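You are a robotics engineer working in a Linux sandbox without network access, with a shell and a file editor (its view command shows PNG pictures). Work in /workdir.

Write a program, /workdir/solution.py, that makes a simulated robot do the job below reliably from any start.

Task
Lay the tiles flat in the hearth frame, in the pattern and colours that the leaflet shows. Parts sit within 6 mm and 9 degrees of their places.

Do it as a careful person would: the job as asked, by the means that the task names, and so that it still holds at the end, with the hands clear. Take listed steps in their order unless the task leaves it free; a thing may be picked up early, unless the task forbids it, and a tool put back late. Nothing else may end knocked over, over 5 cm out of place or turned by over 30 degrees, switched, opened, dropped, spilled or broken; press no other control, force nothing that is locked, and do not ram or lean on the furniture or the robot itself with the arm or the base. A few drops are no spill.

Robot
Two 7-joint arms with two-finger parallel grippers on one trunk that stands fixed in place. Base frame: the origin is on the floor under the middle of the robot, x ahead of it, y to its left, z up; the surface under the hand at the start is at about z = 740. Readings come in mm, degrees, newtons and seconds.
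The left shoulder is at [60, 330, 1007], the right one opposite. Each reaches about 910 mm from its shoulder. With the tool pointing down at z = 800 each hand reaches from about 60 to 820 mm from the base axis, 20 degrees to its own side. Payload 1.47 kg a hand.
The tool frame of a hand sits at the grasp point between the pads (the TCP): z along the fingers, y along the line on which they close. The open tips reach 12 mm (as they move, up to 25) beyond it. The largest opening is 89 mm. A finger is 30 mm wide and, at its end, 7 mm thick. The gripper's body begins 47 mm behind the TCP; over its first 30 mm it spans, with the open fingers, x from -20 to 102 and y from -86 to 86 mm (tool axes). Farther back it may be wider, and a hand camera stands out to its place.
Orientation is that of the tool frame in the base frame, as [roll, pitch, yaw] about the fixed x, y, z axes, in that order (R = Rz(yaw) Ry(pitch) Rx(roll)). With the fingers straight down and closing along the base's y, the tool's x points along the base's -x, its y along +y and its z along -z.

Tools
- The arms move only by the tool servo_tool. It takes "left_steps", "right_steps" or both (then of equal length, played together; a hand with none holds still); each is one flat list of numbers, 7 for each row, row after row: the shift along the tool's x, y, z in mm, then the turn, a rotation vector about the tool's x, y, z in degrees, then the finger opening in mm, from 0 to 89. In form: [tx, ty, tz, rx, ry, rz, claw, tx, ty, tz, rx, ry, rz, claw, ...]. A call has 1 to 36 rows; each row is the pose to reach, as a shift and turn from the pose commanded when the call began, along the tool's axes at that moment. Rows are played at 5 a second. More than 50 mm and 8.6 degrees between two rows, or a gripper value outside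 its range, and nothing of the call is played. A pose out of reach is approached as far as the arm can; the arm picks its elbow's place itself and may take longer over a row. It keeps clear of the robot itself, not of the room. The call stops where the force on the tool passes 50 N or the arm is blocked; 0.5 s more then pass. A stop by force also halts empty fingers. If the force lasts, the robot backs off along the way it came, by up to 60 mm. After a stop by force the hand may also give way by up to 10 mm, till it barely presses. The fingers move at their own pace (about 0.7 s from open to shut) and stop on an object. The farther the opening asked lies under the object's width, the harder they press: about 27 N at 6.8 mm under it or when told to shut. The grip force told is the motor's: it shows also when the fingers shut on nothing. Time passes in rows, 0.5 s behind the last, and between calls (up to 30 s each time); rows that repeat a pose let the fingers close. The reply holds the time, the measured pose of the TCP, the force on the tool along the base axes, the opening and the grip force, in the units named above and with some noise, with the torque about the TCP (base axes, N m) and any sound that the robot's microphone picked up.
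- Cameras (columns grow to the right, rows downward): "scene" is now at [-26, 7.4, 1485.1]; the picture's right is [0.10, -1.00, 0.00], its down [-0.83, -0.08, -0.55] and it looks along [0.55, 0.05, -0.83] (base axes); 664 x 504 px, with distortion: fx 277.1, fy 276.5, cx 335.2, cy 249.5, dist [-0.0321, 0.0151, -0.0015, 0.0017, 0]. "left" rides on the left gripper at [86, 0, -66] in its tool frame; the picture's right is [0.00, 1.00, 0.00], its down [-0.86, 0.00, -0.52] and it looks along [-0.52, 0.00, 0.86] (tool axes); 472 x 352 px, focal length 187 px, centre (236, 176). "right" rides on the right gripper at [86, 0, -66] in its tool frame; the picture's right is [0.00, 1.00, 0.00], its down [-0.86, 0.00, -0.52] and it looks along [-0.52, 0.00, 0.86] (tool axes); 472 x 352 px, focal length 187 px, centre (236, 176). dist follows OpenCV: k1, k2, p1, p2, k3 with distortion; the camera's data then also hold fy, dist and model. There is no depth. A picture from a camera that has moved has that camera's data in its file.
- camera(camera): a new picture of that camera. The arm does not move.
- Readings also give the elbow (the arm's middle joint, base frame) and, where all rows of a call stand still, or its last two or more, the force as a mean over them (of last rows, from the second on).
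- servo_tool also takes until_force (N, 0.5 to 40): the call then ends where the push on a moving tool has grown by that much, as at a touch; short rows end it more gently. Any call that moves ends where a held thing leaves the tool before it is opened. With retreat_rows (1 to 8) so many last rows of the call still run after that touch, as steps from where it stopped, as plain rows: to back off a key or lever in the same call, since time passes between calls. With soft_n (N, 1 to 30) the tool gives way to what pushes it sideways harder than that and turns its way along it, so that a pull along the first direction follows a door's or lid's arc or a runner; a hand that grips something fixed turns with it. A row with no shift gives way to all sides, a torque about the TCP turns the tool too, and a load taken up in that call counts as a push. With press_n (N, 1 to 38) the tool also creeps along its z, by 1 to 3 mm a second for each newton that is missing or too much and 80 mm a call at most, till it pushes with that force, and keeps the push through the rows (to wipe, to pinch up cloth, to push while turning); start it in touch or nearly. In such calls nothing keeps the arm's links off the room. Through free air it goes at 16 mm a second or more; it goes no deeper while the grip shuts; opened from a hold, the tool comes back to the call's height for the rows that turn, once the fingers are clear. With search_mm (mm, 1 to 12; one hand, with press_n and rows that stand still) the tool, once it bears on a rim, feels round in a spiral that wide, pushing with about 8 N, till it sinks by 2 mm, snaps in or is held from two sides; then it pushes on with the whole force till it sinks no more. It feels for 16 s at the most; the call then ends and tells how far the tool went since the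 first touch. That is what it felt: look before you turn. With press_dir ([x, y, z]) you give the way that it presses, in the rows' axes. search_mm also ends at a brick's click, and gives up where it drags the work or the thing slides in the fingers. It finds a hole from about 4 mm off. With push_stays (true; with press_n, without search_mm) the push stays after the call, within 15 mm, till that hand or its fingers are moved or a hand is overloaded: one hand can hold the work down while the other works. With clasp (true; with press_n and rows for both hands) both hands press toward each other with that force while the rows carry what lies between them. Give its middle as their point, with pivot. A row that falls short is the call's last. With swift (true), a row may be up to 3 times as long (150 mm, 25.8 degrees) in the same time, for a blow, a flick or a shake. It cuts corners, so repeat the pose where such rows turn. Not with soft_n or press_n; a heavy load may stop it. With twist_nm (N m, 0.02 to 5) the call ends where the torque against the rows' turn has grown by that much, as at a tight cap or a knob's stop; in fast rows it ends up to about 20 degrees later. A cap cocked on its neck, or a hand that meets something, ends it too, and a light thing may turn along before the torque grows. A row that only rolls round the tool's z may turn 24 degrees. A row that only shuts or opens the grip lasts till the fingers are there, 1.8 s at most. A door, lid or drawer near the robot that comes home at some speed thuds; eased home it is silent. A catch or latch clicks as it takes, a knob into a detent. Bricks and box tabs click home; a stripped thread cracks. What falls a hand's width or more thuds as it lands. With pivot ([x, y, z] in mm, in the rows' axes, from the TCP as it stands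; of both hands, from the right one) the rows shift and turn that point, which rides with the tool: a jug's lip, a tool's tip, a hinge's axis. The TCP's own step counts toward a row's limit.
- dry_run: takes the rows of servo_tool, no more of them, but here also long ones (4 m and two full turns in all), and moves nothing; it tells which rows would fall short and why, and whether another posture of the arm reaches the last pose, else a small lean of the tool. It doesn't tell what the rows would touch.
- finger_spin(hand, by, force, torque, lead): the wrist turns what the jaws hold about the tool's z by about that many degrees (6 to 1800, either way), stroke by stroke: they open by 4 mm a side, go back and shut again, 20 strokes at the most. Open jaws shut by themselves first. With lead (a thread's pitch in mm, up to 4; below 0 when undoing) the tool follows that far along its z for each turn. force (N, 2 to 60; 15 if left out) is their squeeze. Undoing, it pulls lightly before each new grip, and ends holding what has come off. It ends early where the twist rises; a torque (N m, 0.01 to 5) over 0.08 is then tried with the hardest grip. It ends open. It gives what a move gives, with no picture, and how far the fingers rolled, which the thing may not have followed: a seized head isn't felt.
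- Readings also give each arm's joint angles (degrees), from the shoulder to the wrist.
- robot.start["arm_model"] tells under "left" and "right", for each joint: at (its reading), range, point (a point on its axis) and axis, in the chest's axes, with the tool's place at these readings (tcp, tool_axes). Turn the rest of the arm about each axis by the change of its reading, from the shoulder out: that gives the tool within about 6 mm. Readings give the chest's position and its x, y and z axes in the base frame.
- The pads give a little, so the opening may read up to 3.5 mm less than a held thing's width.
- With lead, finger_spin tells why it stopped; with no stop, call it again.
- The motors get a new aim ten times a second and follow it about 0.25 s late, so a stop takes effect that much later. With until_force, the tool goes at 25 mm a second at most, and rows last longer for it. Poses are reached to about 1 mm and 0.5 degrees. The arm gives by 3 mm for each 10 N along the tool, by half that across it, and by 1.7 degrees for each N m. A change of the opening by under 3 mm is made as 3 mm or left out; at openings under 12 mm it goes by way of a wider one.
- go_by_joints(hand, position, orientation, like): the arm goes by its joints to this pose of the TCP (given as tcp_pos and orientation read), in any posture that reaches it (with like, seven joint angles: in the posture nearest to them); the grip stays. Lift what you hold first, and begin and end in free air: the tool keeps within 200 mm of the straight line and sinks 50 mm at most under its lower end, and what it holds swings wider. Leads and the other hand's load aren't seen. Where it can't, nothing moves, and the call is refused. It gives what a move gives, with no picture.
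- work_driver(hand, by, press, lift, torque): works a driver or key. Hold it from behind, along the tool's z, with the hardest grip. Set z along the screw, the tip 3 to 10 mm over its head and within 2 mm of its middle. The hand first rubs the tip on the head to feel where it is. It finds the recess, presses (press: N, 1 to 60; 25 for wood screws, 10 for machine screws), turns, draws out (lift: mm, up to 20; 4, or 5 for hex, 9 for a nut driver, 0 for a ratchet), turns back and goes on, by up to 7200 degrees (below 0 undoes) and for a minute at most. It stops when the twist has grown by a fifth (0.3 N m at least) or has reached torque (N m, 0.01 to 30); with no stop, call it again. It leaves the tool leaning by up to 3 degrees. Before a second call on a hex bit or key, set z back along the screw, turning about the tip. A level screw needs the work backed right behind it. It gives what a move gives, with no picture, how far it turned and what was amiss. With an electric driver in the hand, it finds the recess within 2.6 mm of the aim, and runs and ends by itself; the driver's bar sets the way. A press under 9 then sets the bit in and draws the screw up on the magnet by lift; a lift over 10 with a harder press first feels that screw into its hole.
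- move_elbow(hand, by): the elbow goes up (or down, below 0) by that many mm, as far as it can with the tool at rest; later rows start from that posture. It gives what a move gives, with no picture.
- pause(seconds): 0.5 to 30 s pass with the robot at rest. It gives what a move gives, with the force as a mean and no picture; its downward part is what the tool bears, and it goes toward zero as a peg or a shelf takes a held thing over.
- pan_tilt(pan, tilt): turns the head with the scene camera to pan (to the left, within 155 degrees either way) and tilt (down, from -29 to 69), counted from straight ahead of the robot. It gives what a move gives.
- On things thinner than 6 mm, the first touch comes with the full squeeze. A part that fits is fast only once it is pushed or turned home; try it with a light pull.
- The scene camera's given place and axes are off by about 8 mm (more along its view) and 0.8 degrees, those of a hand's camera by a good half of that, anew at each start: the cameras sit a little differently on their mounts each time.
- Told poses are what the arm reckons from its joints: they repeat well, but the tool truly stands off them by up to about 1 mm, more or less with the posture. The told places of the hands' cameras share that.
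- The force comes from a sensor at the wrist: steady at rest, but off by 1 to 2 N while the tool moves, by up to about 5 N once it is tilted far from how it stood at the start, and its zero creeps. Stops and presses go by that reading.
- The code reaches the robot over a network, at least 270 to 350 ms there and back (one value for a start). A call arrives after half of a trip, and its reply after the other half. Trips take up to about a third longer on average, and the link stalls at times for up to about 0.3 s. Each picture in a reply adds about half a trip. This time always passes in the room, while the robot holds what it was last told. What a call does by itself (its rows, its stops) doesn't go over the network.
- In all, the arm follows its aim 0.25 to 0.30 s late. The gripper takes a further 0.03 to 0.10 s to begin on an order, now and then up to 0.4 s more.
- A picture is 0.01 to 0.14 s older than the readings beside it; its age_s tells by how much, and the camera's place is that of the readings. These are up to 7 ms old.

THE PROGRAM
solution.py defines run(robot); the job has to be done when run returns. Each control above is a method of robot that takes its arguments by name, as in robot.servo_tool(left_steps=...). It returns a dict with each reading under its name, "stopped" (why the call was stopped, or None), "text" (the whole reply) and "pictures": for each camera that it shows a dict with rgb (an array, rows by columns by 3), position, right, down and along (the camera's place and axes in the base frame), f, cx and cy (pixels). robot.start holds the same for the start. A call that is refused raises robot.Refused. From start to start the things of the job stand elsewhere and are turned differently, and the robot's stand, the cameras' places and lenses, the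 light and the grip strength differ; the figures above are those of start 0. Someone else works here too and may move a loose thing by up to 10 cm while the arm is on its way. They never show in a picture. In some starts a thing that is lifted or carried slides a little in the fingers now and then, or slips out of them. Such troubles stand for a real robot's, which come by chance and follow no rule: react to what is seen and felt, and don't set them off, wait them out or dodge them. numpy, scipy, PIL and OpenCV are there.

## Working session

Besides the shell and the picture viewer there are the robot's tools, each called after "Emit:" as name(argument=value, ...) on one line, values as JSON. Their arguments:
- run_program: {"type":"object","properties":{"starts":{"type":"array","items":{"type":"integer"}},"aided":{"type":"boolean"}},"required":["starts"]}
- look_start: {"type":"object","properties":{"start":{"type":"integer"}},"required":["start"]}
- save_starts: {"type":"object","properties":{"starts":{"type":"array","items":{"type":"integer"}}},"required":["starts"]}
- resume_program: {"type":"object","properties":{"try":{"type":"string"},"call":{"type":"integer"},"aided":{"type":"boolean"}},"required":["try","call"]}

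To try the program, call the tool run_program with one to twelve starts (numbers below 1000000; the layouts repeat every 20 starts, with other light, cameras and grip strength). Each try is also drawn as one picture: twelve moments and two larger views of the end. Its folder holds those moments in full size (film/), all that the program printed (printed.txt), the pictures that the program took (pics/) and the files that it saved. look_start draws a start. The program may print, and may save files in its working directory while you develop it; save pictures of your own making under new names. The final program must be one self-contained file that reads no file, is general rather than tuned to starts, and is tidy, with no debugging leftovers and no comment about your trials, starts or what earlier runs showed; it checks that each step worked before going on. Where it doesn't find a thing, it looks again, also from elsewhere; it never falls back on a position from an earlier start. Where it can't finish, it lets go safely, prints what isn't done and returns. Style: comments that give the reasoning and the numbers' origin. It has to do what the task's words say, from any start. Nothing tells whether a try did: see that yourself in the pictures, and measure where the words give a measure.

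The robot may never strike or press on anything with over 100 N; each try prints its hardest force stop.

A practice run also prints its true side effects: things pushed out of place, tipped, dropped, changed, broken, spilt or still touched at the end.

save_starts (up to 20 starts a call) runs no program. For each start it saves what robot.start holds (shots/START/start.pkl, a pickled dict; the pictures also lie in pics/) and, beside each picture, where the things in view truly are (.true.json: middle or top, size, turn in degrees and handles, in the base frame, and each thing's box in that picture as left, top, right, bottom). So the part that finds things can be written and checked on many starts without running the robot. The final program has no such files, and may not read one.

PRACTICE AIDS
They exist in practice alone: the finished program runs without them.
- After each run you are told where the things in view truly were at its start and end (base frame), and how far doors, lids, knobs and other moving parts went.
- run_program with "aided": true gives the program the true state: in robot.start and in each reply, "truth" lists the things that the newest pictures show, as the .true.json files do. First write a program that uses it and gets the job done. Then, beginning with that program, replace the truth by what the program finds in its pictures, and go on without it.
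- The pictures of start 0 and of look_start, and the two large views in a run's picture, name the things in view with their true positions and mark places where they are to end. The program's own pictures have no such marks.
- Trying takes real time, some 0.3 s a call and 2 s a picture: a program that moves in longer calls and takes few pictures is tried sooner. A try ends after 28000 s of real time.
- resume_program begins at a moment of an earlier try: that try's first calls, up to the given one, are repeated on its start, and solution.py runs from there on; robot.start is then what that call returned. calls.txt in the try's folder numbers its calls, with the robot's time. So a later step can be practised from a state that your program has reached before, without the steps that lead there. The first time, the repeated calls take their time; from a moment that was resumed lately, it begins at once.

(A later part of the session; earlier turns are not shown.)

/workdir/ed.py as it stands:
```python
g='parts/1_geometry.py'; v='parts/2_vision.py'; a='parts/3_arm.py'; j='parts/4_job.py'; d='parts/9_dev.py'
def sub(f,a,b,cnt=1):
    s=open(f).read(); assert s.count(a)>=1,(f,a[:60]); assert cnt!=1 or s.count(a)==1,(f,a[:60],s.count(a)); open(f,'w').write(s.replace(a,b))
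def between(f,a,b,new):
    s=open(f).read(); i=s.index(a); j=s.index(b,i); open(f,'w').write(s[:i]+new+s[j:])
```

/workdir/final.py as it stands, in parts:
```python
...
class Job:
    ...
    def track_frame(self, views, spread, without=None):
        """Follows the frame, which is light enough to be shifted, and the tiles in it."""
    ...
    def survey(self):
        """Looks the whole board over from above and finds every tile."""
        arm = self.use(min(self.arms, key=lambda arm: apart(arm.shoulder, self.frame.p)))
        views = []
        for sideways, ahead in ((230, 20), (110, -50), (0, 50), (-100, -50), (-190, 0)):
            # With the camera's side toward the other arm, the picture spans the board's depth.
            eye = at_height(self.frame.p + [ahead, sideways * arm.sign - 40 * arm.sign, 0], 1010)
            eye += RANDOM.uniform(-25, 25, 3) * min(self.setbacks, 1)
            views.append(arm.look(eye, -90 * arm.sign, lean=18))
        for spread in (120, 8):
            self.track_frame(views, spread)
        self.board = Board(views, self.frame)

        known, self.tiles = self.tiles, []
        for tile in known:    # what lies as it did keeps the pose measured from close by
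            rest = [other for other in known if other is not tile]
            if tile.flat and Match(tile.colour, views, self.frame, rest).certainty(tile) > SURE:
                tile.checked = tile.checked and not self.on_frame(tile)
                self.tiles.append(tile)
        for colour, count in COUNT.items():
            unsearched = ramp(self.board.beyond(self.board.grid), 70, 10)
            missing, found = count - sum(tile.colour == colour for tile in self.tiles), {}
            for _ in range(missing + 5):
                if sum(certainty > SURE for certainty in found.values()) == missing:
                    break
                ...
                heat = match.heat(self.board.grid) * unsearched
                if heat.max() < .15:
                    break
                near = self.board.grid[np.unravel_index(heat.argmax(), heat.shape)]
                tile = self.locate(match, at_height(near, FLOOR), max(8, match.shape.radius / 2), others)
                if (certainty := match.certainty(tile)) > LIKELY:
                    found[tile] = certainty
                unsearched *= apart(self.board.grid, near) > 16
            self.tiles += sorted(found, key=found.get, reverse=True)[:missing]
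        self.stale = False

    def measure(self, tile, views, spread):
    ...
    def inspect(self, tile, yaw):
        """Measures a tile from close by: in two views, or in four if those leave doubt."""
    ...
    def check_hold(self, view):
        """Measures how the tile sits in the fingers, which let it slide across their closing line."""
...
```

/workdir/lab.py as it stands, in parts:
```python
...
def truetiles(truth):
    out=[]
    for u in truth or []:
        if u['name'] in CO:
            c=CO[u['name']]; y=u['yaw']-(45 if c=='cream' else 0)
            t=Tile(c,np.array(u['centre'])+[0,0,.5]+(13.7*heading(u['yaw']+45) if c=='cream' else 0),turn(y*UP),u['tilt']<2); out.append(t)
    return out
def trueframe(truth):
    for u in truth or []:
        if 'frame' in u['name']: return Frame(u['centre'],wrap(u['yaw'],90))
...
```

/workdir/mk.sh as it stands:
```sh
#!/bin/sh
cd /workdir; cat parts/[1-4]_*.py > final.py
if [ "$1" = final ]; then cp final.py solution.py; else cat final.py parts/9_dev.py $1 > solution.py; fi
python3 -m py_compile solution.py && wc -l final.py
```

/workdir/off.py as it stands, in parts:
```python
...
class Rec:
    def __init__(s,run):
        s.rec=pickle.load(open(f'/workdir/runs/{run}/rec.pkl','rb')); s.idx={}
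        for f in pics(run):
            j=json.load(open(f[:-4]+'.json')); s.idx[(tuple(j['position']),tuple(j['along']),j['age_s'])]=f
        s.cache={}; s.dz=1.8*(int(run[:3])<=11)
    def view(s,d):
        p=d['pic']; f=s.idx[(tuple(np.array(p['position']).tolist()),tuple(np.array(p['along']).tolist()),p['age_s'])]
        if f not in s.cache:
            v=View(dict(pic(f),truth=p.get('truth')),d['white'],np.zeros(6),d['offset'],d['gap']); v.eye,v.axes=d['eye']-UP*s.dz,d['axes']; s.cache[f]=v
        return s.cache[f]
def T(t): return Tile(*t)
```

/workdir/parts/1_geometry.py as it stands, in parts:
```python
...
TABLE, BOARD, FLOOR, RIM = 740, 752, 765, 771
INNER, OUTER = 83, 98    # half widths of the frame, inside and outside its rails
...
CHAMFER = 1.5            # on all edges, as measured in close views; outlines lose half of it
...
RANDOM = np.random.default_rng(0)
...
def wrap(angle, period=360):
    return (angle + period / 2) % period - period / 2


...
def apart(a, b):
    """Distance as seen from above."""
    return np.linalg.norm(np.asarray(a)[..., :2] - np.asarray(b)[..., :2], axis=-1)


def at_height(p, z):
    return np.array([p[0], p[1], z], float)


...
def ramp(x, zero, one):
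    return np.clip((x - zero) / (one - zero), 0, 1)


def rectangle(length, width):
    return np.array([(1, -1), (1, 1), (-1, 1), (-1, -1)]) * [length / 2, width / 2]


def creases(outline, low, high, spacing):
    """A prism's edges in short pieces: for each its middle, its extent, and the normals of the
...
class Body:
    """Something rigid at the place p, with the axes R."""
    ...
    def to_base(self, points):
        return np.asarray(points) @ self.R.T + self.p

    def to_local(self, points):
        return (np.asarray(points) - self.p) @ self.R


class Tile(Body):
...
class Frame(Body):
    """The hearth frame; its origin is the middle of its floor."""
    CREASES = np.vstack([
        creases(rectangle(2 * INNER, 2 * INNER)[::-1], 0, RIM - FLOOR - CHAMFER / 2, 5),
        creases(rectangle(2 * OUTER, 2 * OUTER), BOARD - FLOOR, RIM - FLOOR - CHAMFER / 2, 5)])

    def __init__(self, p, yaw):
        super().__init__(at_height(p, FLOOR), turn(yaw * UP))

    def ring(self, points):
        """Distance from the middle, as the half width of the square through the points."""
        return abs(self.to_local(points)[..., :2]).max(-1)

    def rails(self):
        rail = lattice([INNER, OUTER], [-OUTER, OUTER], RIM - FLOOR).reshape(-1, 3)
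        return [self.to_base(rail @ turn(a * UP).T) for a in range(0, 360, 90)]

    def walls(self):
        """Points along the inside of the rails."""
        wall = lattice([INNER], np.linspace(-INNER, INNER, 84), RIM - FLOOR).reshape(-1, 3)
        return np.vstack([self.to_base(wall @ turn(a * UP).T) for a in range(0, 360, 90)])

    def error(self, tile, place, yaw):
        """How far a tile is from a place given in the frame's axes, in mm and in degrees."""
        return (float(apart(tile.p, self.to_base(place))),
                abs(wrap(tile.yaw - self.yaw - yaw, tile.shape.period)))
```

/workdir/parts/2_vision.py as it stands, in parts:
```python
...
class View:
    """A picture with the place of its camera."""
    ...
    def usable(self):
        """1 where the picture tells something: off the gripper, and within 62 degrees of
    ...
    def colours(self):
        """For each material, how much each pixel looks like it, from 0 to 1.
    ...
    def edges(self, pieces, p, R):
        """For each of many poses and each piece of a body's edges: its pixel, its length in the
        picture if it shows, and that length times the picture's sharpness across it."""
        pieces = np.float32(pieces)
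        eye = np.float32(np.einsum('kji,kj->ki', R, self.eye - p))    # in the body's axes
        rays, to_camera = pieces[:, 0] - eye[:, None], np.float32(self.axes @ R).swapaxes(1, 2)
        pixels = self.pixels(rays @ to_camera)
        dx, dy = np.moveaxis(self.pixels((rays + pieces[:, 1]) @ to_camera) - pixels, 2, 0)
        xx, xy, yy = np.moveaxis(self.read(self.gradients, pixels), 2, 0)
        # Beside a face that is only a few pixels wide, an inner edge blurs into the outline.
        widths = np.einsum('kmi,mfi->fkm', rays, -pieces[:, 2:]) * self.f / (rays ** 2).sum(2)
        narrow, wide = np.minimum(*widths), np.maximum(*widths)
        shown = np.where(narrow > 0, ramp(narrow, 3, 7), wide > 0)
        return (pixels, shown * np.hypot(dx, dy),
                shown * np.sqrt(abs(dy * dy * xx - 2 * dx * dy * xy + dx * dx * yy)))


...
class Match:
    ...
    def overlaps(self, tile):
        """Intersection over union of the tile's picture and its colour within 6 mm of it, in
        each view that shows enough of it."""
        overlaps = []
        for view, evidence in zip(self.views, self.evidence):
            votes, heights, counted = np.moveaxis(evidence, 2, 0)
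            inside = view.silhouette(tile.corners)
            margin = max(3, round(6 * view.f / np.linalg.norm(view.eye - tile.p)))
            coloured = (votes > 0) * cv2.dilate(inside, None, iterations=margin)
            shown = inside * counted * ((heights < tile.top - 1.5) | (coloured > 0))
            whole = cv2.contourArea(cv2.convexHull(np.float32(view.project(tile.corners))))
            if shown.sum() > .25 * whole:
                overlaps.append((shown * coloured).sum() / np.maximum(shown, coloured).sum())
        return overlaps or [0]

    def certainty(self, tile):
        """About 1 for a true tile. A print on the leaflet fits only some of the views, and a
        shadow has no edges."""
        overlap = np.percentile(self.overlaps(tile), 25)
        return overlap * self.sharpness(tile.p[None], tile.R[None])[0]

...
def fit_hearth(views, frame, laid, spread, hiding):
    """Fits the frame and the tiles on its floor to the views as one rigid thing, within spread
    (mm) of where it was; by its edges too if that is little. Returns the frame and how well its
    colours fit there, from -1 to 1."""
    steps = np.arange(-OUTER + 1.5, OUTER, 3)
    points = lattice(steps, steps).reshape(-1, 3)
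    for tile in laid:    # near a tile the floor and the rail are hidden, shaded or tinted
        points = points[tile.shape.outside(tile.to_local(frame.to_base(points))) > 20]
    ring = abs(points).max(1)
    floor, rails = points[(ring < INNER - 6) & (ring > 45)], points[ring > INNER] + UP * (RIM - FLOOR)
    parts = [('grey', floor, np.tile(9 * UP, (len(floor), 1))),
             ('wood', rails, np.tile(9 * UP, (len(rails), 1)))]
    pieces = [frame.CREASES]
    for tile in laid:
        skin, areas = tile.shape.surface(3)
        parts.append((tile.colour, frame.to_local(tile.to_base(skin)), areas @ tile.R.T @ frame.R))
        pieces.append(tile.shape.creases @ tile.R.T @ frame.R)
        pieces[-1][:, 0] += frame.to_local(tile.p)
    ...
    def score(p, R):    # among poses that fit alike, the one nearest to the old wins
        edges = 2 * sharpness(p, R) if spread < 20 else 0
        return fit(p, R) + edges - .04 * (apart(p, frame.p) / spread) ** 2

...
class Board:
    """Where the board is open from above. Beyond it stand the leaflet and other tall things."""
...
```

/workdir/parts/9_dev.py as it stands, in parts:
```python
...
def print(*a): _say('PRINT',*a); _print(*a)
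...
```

View /workdir/v/c.png

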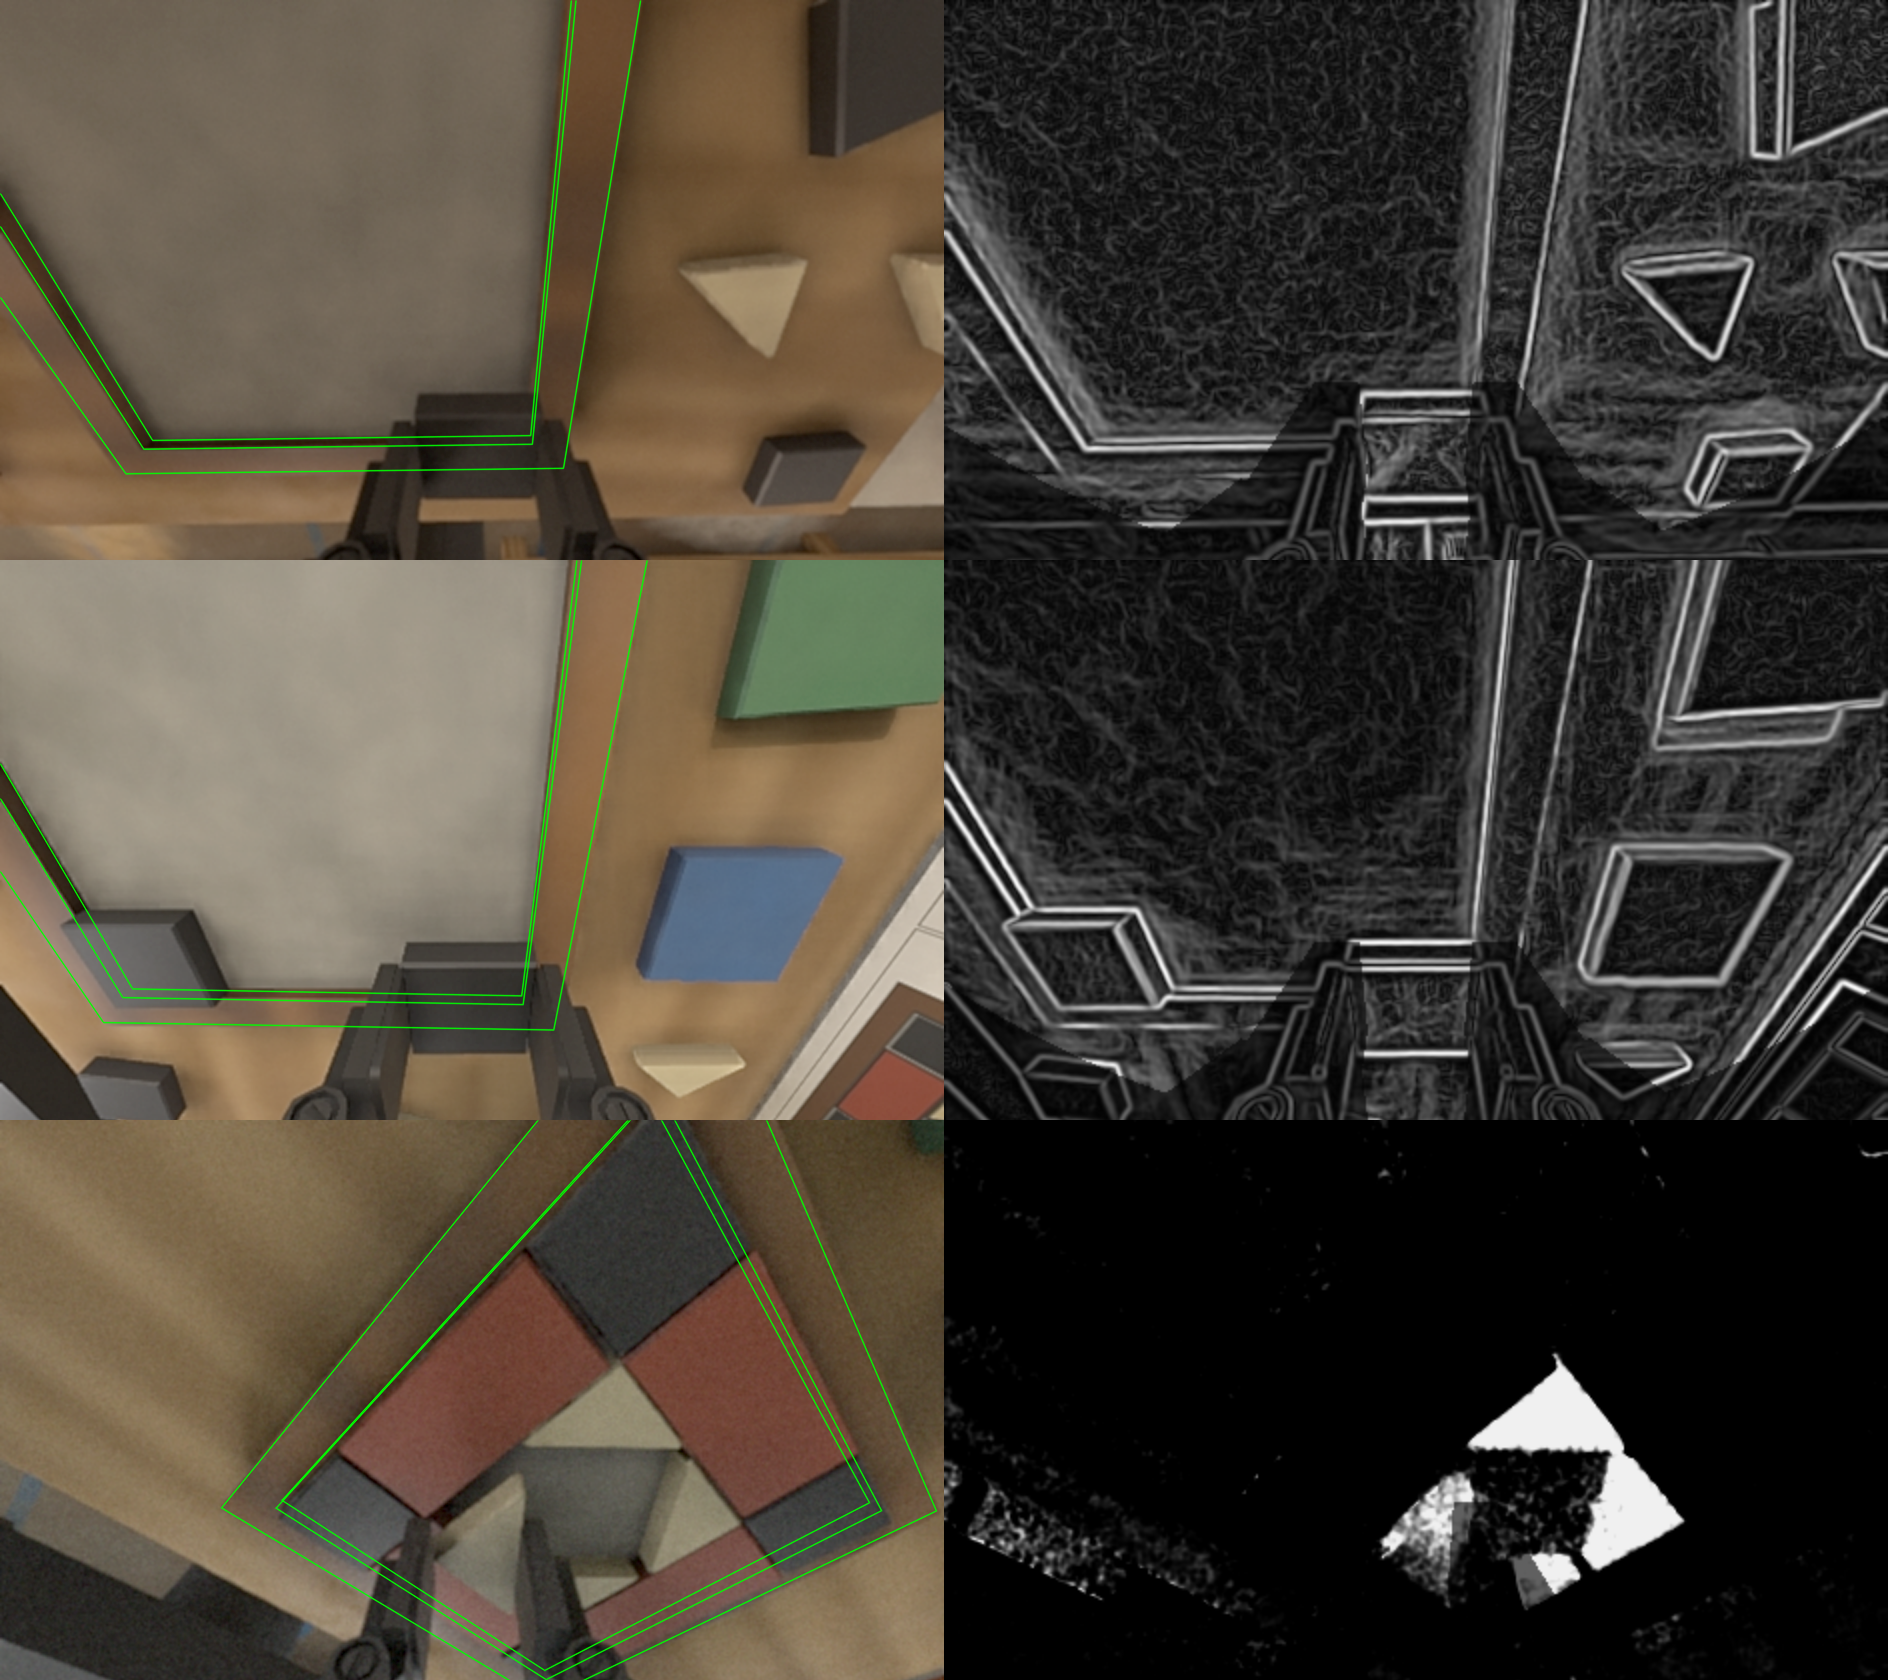

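```bash
cd /workdir && cat > ev_o2.py <<'E'
from off import *
from lab import trueframe,truetiles
import sys,time,final,types,inspect,textwrap
np.set_printoptions(precision=2,suppress=True)
CL=[]; _c=final.climb
def climb(*a,**k): r=_c(*a,**k); CL.append(r); return r
final.climb=climb
D=[]
for run in ('011_start0','011_start6','011_start7','011_start12'):
    R=Rec(run)
    for r in R.rec:
        if r['kind']!='hold' or (run=='011_start6' and r['n'] not in (67,105,143,210,520)) or r['n']>700: continue
        v=R.view(r['views'][0]); tf=trueframe(v.picture['truth']); t=T(r['tile']); tt=truetiles(v.picture['truth']); O=[T(o) for o in r['others']]
        c=[u for u in tt if u.colour==t.colour and apart(u.p,t.p)<30 and u.p[2]>783]
        if c and tf is not None: D.append((v,tf,t,tt,O,c[0],Body(*r['arm']),Frame(*r['frame'])))
def test(name):
    E=[]
    for v,tf,t,tt,O,u,arm,fr in D:
      arm.holding=t
      job=types.SimpleNamespace(arm=arm,frame=fr,carried=lambda:t,others=lambda x:O)
      try: Job.check_hold(job,v)
      except Mishap: pass
      seen=Tile(t.colour,*CL[-1][:2])
      for k in range(2):
        f0=Frame(tf.p+np.r_[RANDOM.normal(0,1.2,2),0],tf.yaw+RANDOM.normal(0,.3))
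        laid=[Tile(w.colour,at_height(f0.to_base(tf.to_local(w.p)),FLOOR+6.5),f0.R@tf.R.T@w.R,True) for w in tt if w.flat and tf.ring(w.p)<83 and w.p[2]<775]
        f,fit=final.fit_hearth([v],f0,laid,8,[seen]+[o for o in O if not(o.flat and fr.ring(o.p)<83)])
        ef=f.to_base(tf.to_local(u.p))-u.p
        E.append([*((seen.p-u.p-ef)@arm.R)[:2],wrap(f.yaw-tf.yaw,90),t.colour=='black'])
    E=np.array(E); b=E[:,3]>0
    print(name,'black mean',E[b,:3].mean(0),'rms',np.sqrt((E[b,:3]**2).mean(0)),'max',abs(E[b,:3]).max(0),'| rest mean',E[~b,:3].mean(0),'rms',np.sqrt((E[~b,:3]**2).mean(0)),'max',abs(E[~b,:3]).max(0))
if __name__=='__main__':
  _r=final.ramp
  for lo,hi in ((3,7),(1,3),(0,1)):
    final.ramp=lambda x,a,b: _r(x,lo,hi) if (a,b)==(3,7) else _r(x,a,b)
    test((lo,hi))
E
time python3 ev_o2.py
```

```text
(3, 7) black mean [ 0.33 -0.65  0.03] rms [1.4  1.41 0.59] max [3.6  2.83 1.16] | rest mean [-0.26 -0.07  0.02] rms [0.7  0.63 0.16] max [1.16 1.03 0.39]
(1, 3) black mean [-0.61 -0.57 -0.08] rms [1.08 1.31 0.47] max [2.02 2.51 1.02] | rest mean [-0.3  -0.07  0.02] rms [0.71 0.63 0.17] max [1.31 1.07 0.42]
(0, 1) black mean [-0.71 -0.63 -0.16] rms [1.08 1.38 0.43] max [2.03 2.5  0.97] | rest mean [-0.37 -0.09 -0.08] rms [0.79 0.7  0.16] max [1.7  1.2  0.38]
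real	0m46.244s
user	0m49.517s
sys	0m0.508s
```

```bash
cd /workdir && cat > ev_o3.py <<'E'
from ev_o2 import *
_r=final.ramp; final.ramp=lambda x,a,b: _r(x,1,3) if (a,b)==(3,7) else _r(x,a,b)
src=inspect.getsource(final.fit_hearth)
def var(name,*subs):
    s=src
    for a,b in subs: assert a in s; s=s.replace(a,b)
    exec(s,final.__dict__); test(name)
A=("return fit(p, R) + edges","return .3*fit(p, R) + edges")
B=("rails = points[(ring < INNER - 6) & (ring > 45)], points[ring > INNER]","rails = points[(ring < INNER - 6) & (ring > 45)], points[ring > INNER+5]")
var('lesscolour',A)
var('railmargin',B)
Frame.CREASES=np.vstack([creases(rectangle(2 * INNER, 2 * INNER)[::-1], 0, 4.5, 5),creases(rectangle(2 * OUTER, 2 * OUTER), BOARD - FLOOR, 4.5, 5)])
var('top4.5 lesscolour',A)
var('top4.5 railmargin',B)
Frame.CREASES=creases(rectangle(2 * INNER, 2 * INNER)[::-1], 0, 4.5, 5)
var('inner only',A)
E
time python3 ev_o3.py
```

```text
lesscolour black mean [-0.56 -0.67 -0.05] rms [1.11 1.34 0.49] max [2.01 2.61 1.01] | rest mean [-0.26 -0.04  0.02] rms [0.71 0.63 0.17] max [1.15 1.09 0.46]
railmargin black mean [-0.6  -0.56 -0.09] rms [1.07 1.32 0.47] max [2.02 2.63 1.08] | rest mean [-0.31 -0.06  0.02] rms [0.72 0.63 0.17] max [1.31 1.07 0.42]
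top4.5 lesscolour black mean [-0.99 -0.57  0.11] rms [1.17 1.34 0.32] max [2.05 2.7  0.62] | rest mean [-0.11 -0.03  0.07] rms [0.73 0.75 0.23] max [2.02 1.17 0.63]
top4.5 railmargin black mean [-1.09 -0.51  0.11] rms [1.26 1.31 0.34] max [2.27 2.68 0.64] | rest mean [ 0.07 -0.04  0.02] rms [0.91 0.82 0.24] max [2.16 1.3  0.56]
inner only black mean [-1.01 -0.56  0.09] rms [1.14 1.37 0.31] max [2.07 2.73 0.53] | rest mean [ 0.25 -0.09  0.05] rms [0.85 0.72 0.33] max [2.11 1.32 0.9 ]
real	1m11.831s
user	1m17.574s
sys	0m0.548s
```

```bash
cd /workdir && cat > p3.py <<'E'
from ed import *
sub(v,"ramp(narrow, 3, 7)","ramp(narrow, 1, 3)")
sub(v,"# Beside a face that is only a few pixels wide, an inner edge blurs into the outline.","# Beside a face that is only a pixel or two wide, an inner edge blurs into the outline.")
between(g,"    CREASES = np.vstack(","    def __init__(self, p, yaw)",'''    CREASES = np.vstack([
        creases(rectangle(2 * INNER, 2 * INNER)[::-1], 0, RIM - FLOOR - CHAMFER, 5),
        creases(rectangle(2 * OUTER, 2 * OUTER), BOARD - FLOOR, RIM - FLOOR - CHAMFER / 2, 5)])

''')
sub(v,"        return overlaps or [0]\n","        return overlaps + [0] * (min(len(self.views), 2) - len(overlaps))\n")
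sub(v,'''each view that shows enough of it."""''','''each view that shows enough of it. Of several views, at least two have to."""''')
sub(j,'''        for spread in (120, 8):
            self.track_frame(views, spread)
        self.board = Board(views, self.frame)

''','''        for spread in (120, 8):
            self.track_frame(views, spread)
        self.board = Board(views, self.frame)
        self.find_tiles(views)
        self.stale = False

    def find_tiles(self, views):
''')
sub(j,'''reverse=True)[:missing]
        self.stale = False
''','''reverse=True)[:missing]
''')
E
python3 p3.py; ./mk.sh; cat > ev_s.py <<'E'
# surveys from scratch against truth
from off import *
from lab import trueframe,truetiles
import sys,time,final
np.set_printoptions(precision=1,suppress=True)
LOG=[]; _l=Job.locate
def loc(s,m,*a): t=_l(s,m,*a); LOG.append((t,m.certainty(t),m.overlaps(t))); return t
Job.locate=loc
def alltruth(V):
    out=[]
    for v in V[::-1]:
        for u,t in zip([u for u in v.picture['truth'] if 'tile' in u['name']],truetiles(v.picture['truth'])):
            t.tt=u['tilt']
            if not any(o.colour==t.colour and np.linalg.norm(o.p-t.p)<8 for o in out): out.append(t)
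    return out
def one(run,picks):
    R=Rec(run); S=[r for r in R.rec if r['kind']=='hearth' and r['spread']>20]
    for k in picks:
        if k>=len(S): continue
        r=S[k]; R.cache={}; V=[R.view(d) for d in r['views']]; tt=alltruth(V); job=Job.__new__(Job); job.tiles=[]
        job.frame=fit_hearth(V,trueframe(sum([v.picture['truth'] for v in V],[])),[t for t in tt if t.flat and t.p[2]>768 and t.p[2]<775],8,[])[0]
        job.board=Board(V,job.frame); LOG.clear(); t0=time.time(); job.find_tiles(V); cs=[];msg=[];E=[]
        for t,c,ov in LOG:
            u=min([u for u in tt if u.colour==t.colour],key=lambda u:apart(u.p,t.p),default=None); real=u is not None and apart(u.p,t.p)<12
            kept=t in job.tiles
            if real and kept:
                cs.append(c); u.found=1
                if u.flat: E.append([*(t.p-u.p)[:2],wrap(t.yaw-u.yaw,t.shape.period)])
                if t.flat!=u.flat or abs(t.p[2]-u.p[2])>4: msg.append(f'{t.colour} flat={t.flat} tilt {np.linalg.norm(t.tilt):.0f} dz {t.p[2]-u.p[2]:.0f} true {u.tt} c{c:.2f}')
            elif kept or c>.4: msg.append(f"{'PHANTOM' if kept else 'rej'} {t.colour} {(t.p-job.frame.p)} c{c:.2f} n{len(ov)}")
        msg+=[f'MISSED {u.colour} {(u.p-job.frame.p)[:2]}' for u in tt if not hasattr(u,'found')]
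        E=np.array(E); print(run,k,r['n'],f'tries {len(LOG)} certs {np.sort(cs)[:3].round(2).tolist()} err {abs(E-np.median(E,0)).max(0)} {time.time()-t0:.0f}s',*msg,sep=' ; ',flush=True)
if __name__=='__main__':
    import os
    if os.environ.get('BL'): View.likeness=lambda s,c,f:s.colours[c]
    for run in sys.argv[2:]: one(run,eval(sys.argv[1]))
E
export OMP_NUM_THREADS=1 OPENBLAS_NUM_THREADS=1; (python3 ev_s.py 0,5 011_start0 011_start6 011_start7 011_start12 > v/a.txt &  BL=1 python3 ev_s.py 0,5 011_start0 011_start6 011_start7 011_start12 > v/b.txt; wait); cat v/a.txt; echo; cat v/b.txt
```

```text
1456 final.py
011_start0 ; 0 ; 55 ; tries 20 certs [0.79, 0.79, 0.83] err [1.6 0.6 1. ] 19s ; rej black [ 254.7 -159.    26.4] c0.49 n2 ; red flat=True tilt 0 dz 2 true 14 c0.79
011_start0 ; 5 ; 393 ; tries 25 certs [0.58, 0.66, 0.76] err [1.9 1.2 0.8] 27s ; rej black [ 252.9 -158.5   26.8] c0.58 n2 ; rej red [ 277.1 -125.     6.5] c0.42 n3 ; MISSED cream [ 124.9 -241. ]
011_start6 ; 0 ; 55 ; tries 19 certs [0.93, 1.0, 1.01] err [1.4 1.3 0.9] 21s ; MISSED black [-142.6 -236.2]
011_start6 ; 5 ; 335 ; tries 16 certs [0.87, 0.89, 0.94] err [1.1 1.5 0.9] 16s ; rej red [ 266.3 -137.4   16. ] c0.41 n2
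011_start7 ; 0 ; 55 ; tries 19 certs [0.98, 1.04, 1.04] err [2.3 1.5 0.8] 20s
011_start7 ; 5 ; 297 ; tries 16 certs [0.99, 0.99, 1.02] err [2.4 1.6 0.6] 15s
011_start12 ; 0 ; 55 ; tries 25 certs [0.72, 0.85, 0.89] err [0.8 0.6 1. ] 22s ; rej black [ 254.1 -158.1   26.5] c0.47 n2 ; MISSED cream [ 127.4 -238.4]
011_start12 ; 5 ; 411 ; tries 24 certs [0.55, 0.66, 0.74] err [1.3 1.8 0.7] 20s ; rej black [61.9 61.3  6.5] c0.55 n3 ; rej black [61.9 61.4  6.5] c0.55 n3 ; rej black [-60.7 -61.6   6.5] c0.46 n4 ; rej black [-60.7 -61.7   6.5] c0.45 n4 ; rej black [-60.7 -61.5   6.5] c0.46 n4 ; MISSED black [-59.6 -60.4] ; MISSED cream [ 126.3 -239.7]

011_start0 ; 0 ; 55 ; tries 16 certs [0.79, 0.83, 0.83] err [1.6 0.7 1. ] 16s ; rej black [ 250.6 -158.    29.2] c0.52 n2 ; red flat=True tilt 0 dz 2 true 14 c0.79
011_start0 ; 5 ; 393 ; tries 25 certs [0.58, 0.66, 0.76] err [1.9 1.1 0.5] 26s ; rej black [ 253.4 -158.9   26.5] c0.57 n2 ; rej black [-187.     8.9   -6.5] c0.45 n2 ; MISSED cream [ 124.9 -241. ]
011_start6 ; 0 ; 55 ; tries 16 certs [0.93, 0.95, 0.98] err [1.3 1.1 0.8] 18s
011_start6 ; 5 ; 335 ; tries 15 certs [0.88, 0.89, 0.94] err [1.2 1.5 0.9] 16s ; rej red [ 260.6 -130.     5.3] c0.55 n2
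011_start7 ; 0 ; 55 ; tries 17 certs [0.95, 1.0, 1.03] err [2.3 1.4 0.9] 17s ; rej red [ 249.7 -128.7   15.6] c0.49 n2
011_start7 ; 5 ; 297 ; tries 15 certs [0.95, 0.99, 1.0] err [2.4 1.6 0.6] 15s
011_start12 ; 0 ; 55 ; tries 25 certs [0.69, 0.82, 0.84] err [0.9 0.7 0.8] 22s ; rej black [ 256.9 -157.    31.4] c0.44 n2 ; MISSED cream [ 127.4 -238.4]
011_start12 ; 5 ; 411 ; tries 24 certs [0.55, 0.66, 0.74] err [1.4 1.6 0.8] 21s ; rej black [-60.8 -61.5   6.5] c0.46 n4 ; rej black [-60.8 -61.7   6.5] c0.45 n4 ; rej black [-60.8 -61.6   6.5] c0.46 n4 ; rej black [-179.4  164.6    4. ] c0.50 n3 ; MISSED black [-59.7 -60.4] ; MISSED cream [ 126.3 -239.8]
```

```bash
cd /workdir && cat > z4.py <<'E'
from off import *
import sys
R=Rec(sys.argv[1]); r=[r for r in R.rec if r['kind']=='hearth' and r['spread']>20][int(sys.argv[2])]
V=[R.view(d) for d in r['views']]; ims=[]
for v in V:
    c=v.colours; lk=np.dstack([c['black'],c['cream'],c['red']])*(.4+.6*v.usable[...,None])
    ims.append(np.vstack([np.uint8(255*(v.picture['rgb'][:300,:,::-1]/255)**.7),np.uint8(255*lk[:300])]))
ims=[ims[int(i)] for i in sys.argv[3:]] or ims
cv2.imwrite('v/c.png',cv2.resize(np.hstack(ims),None,fx=4/len(ims),fy=4/len(ims),interpolation=cv2.INTER_CUBIC))
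E
python3 z4.py 011_start12 5 0 1 2
```

```text
(no output)
```

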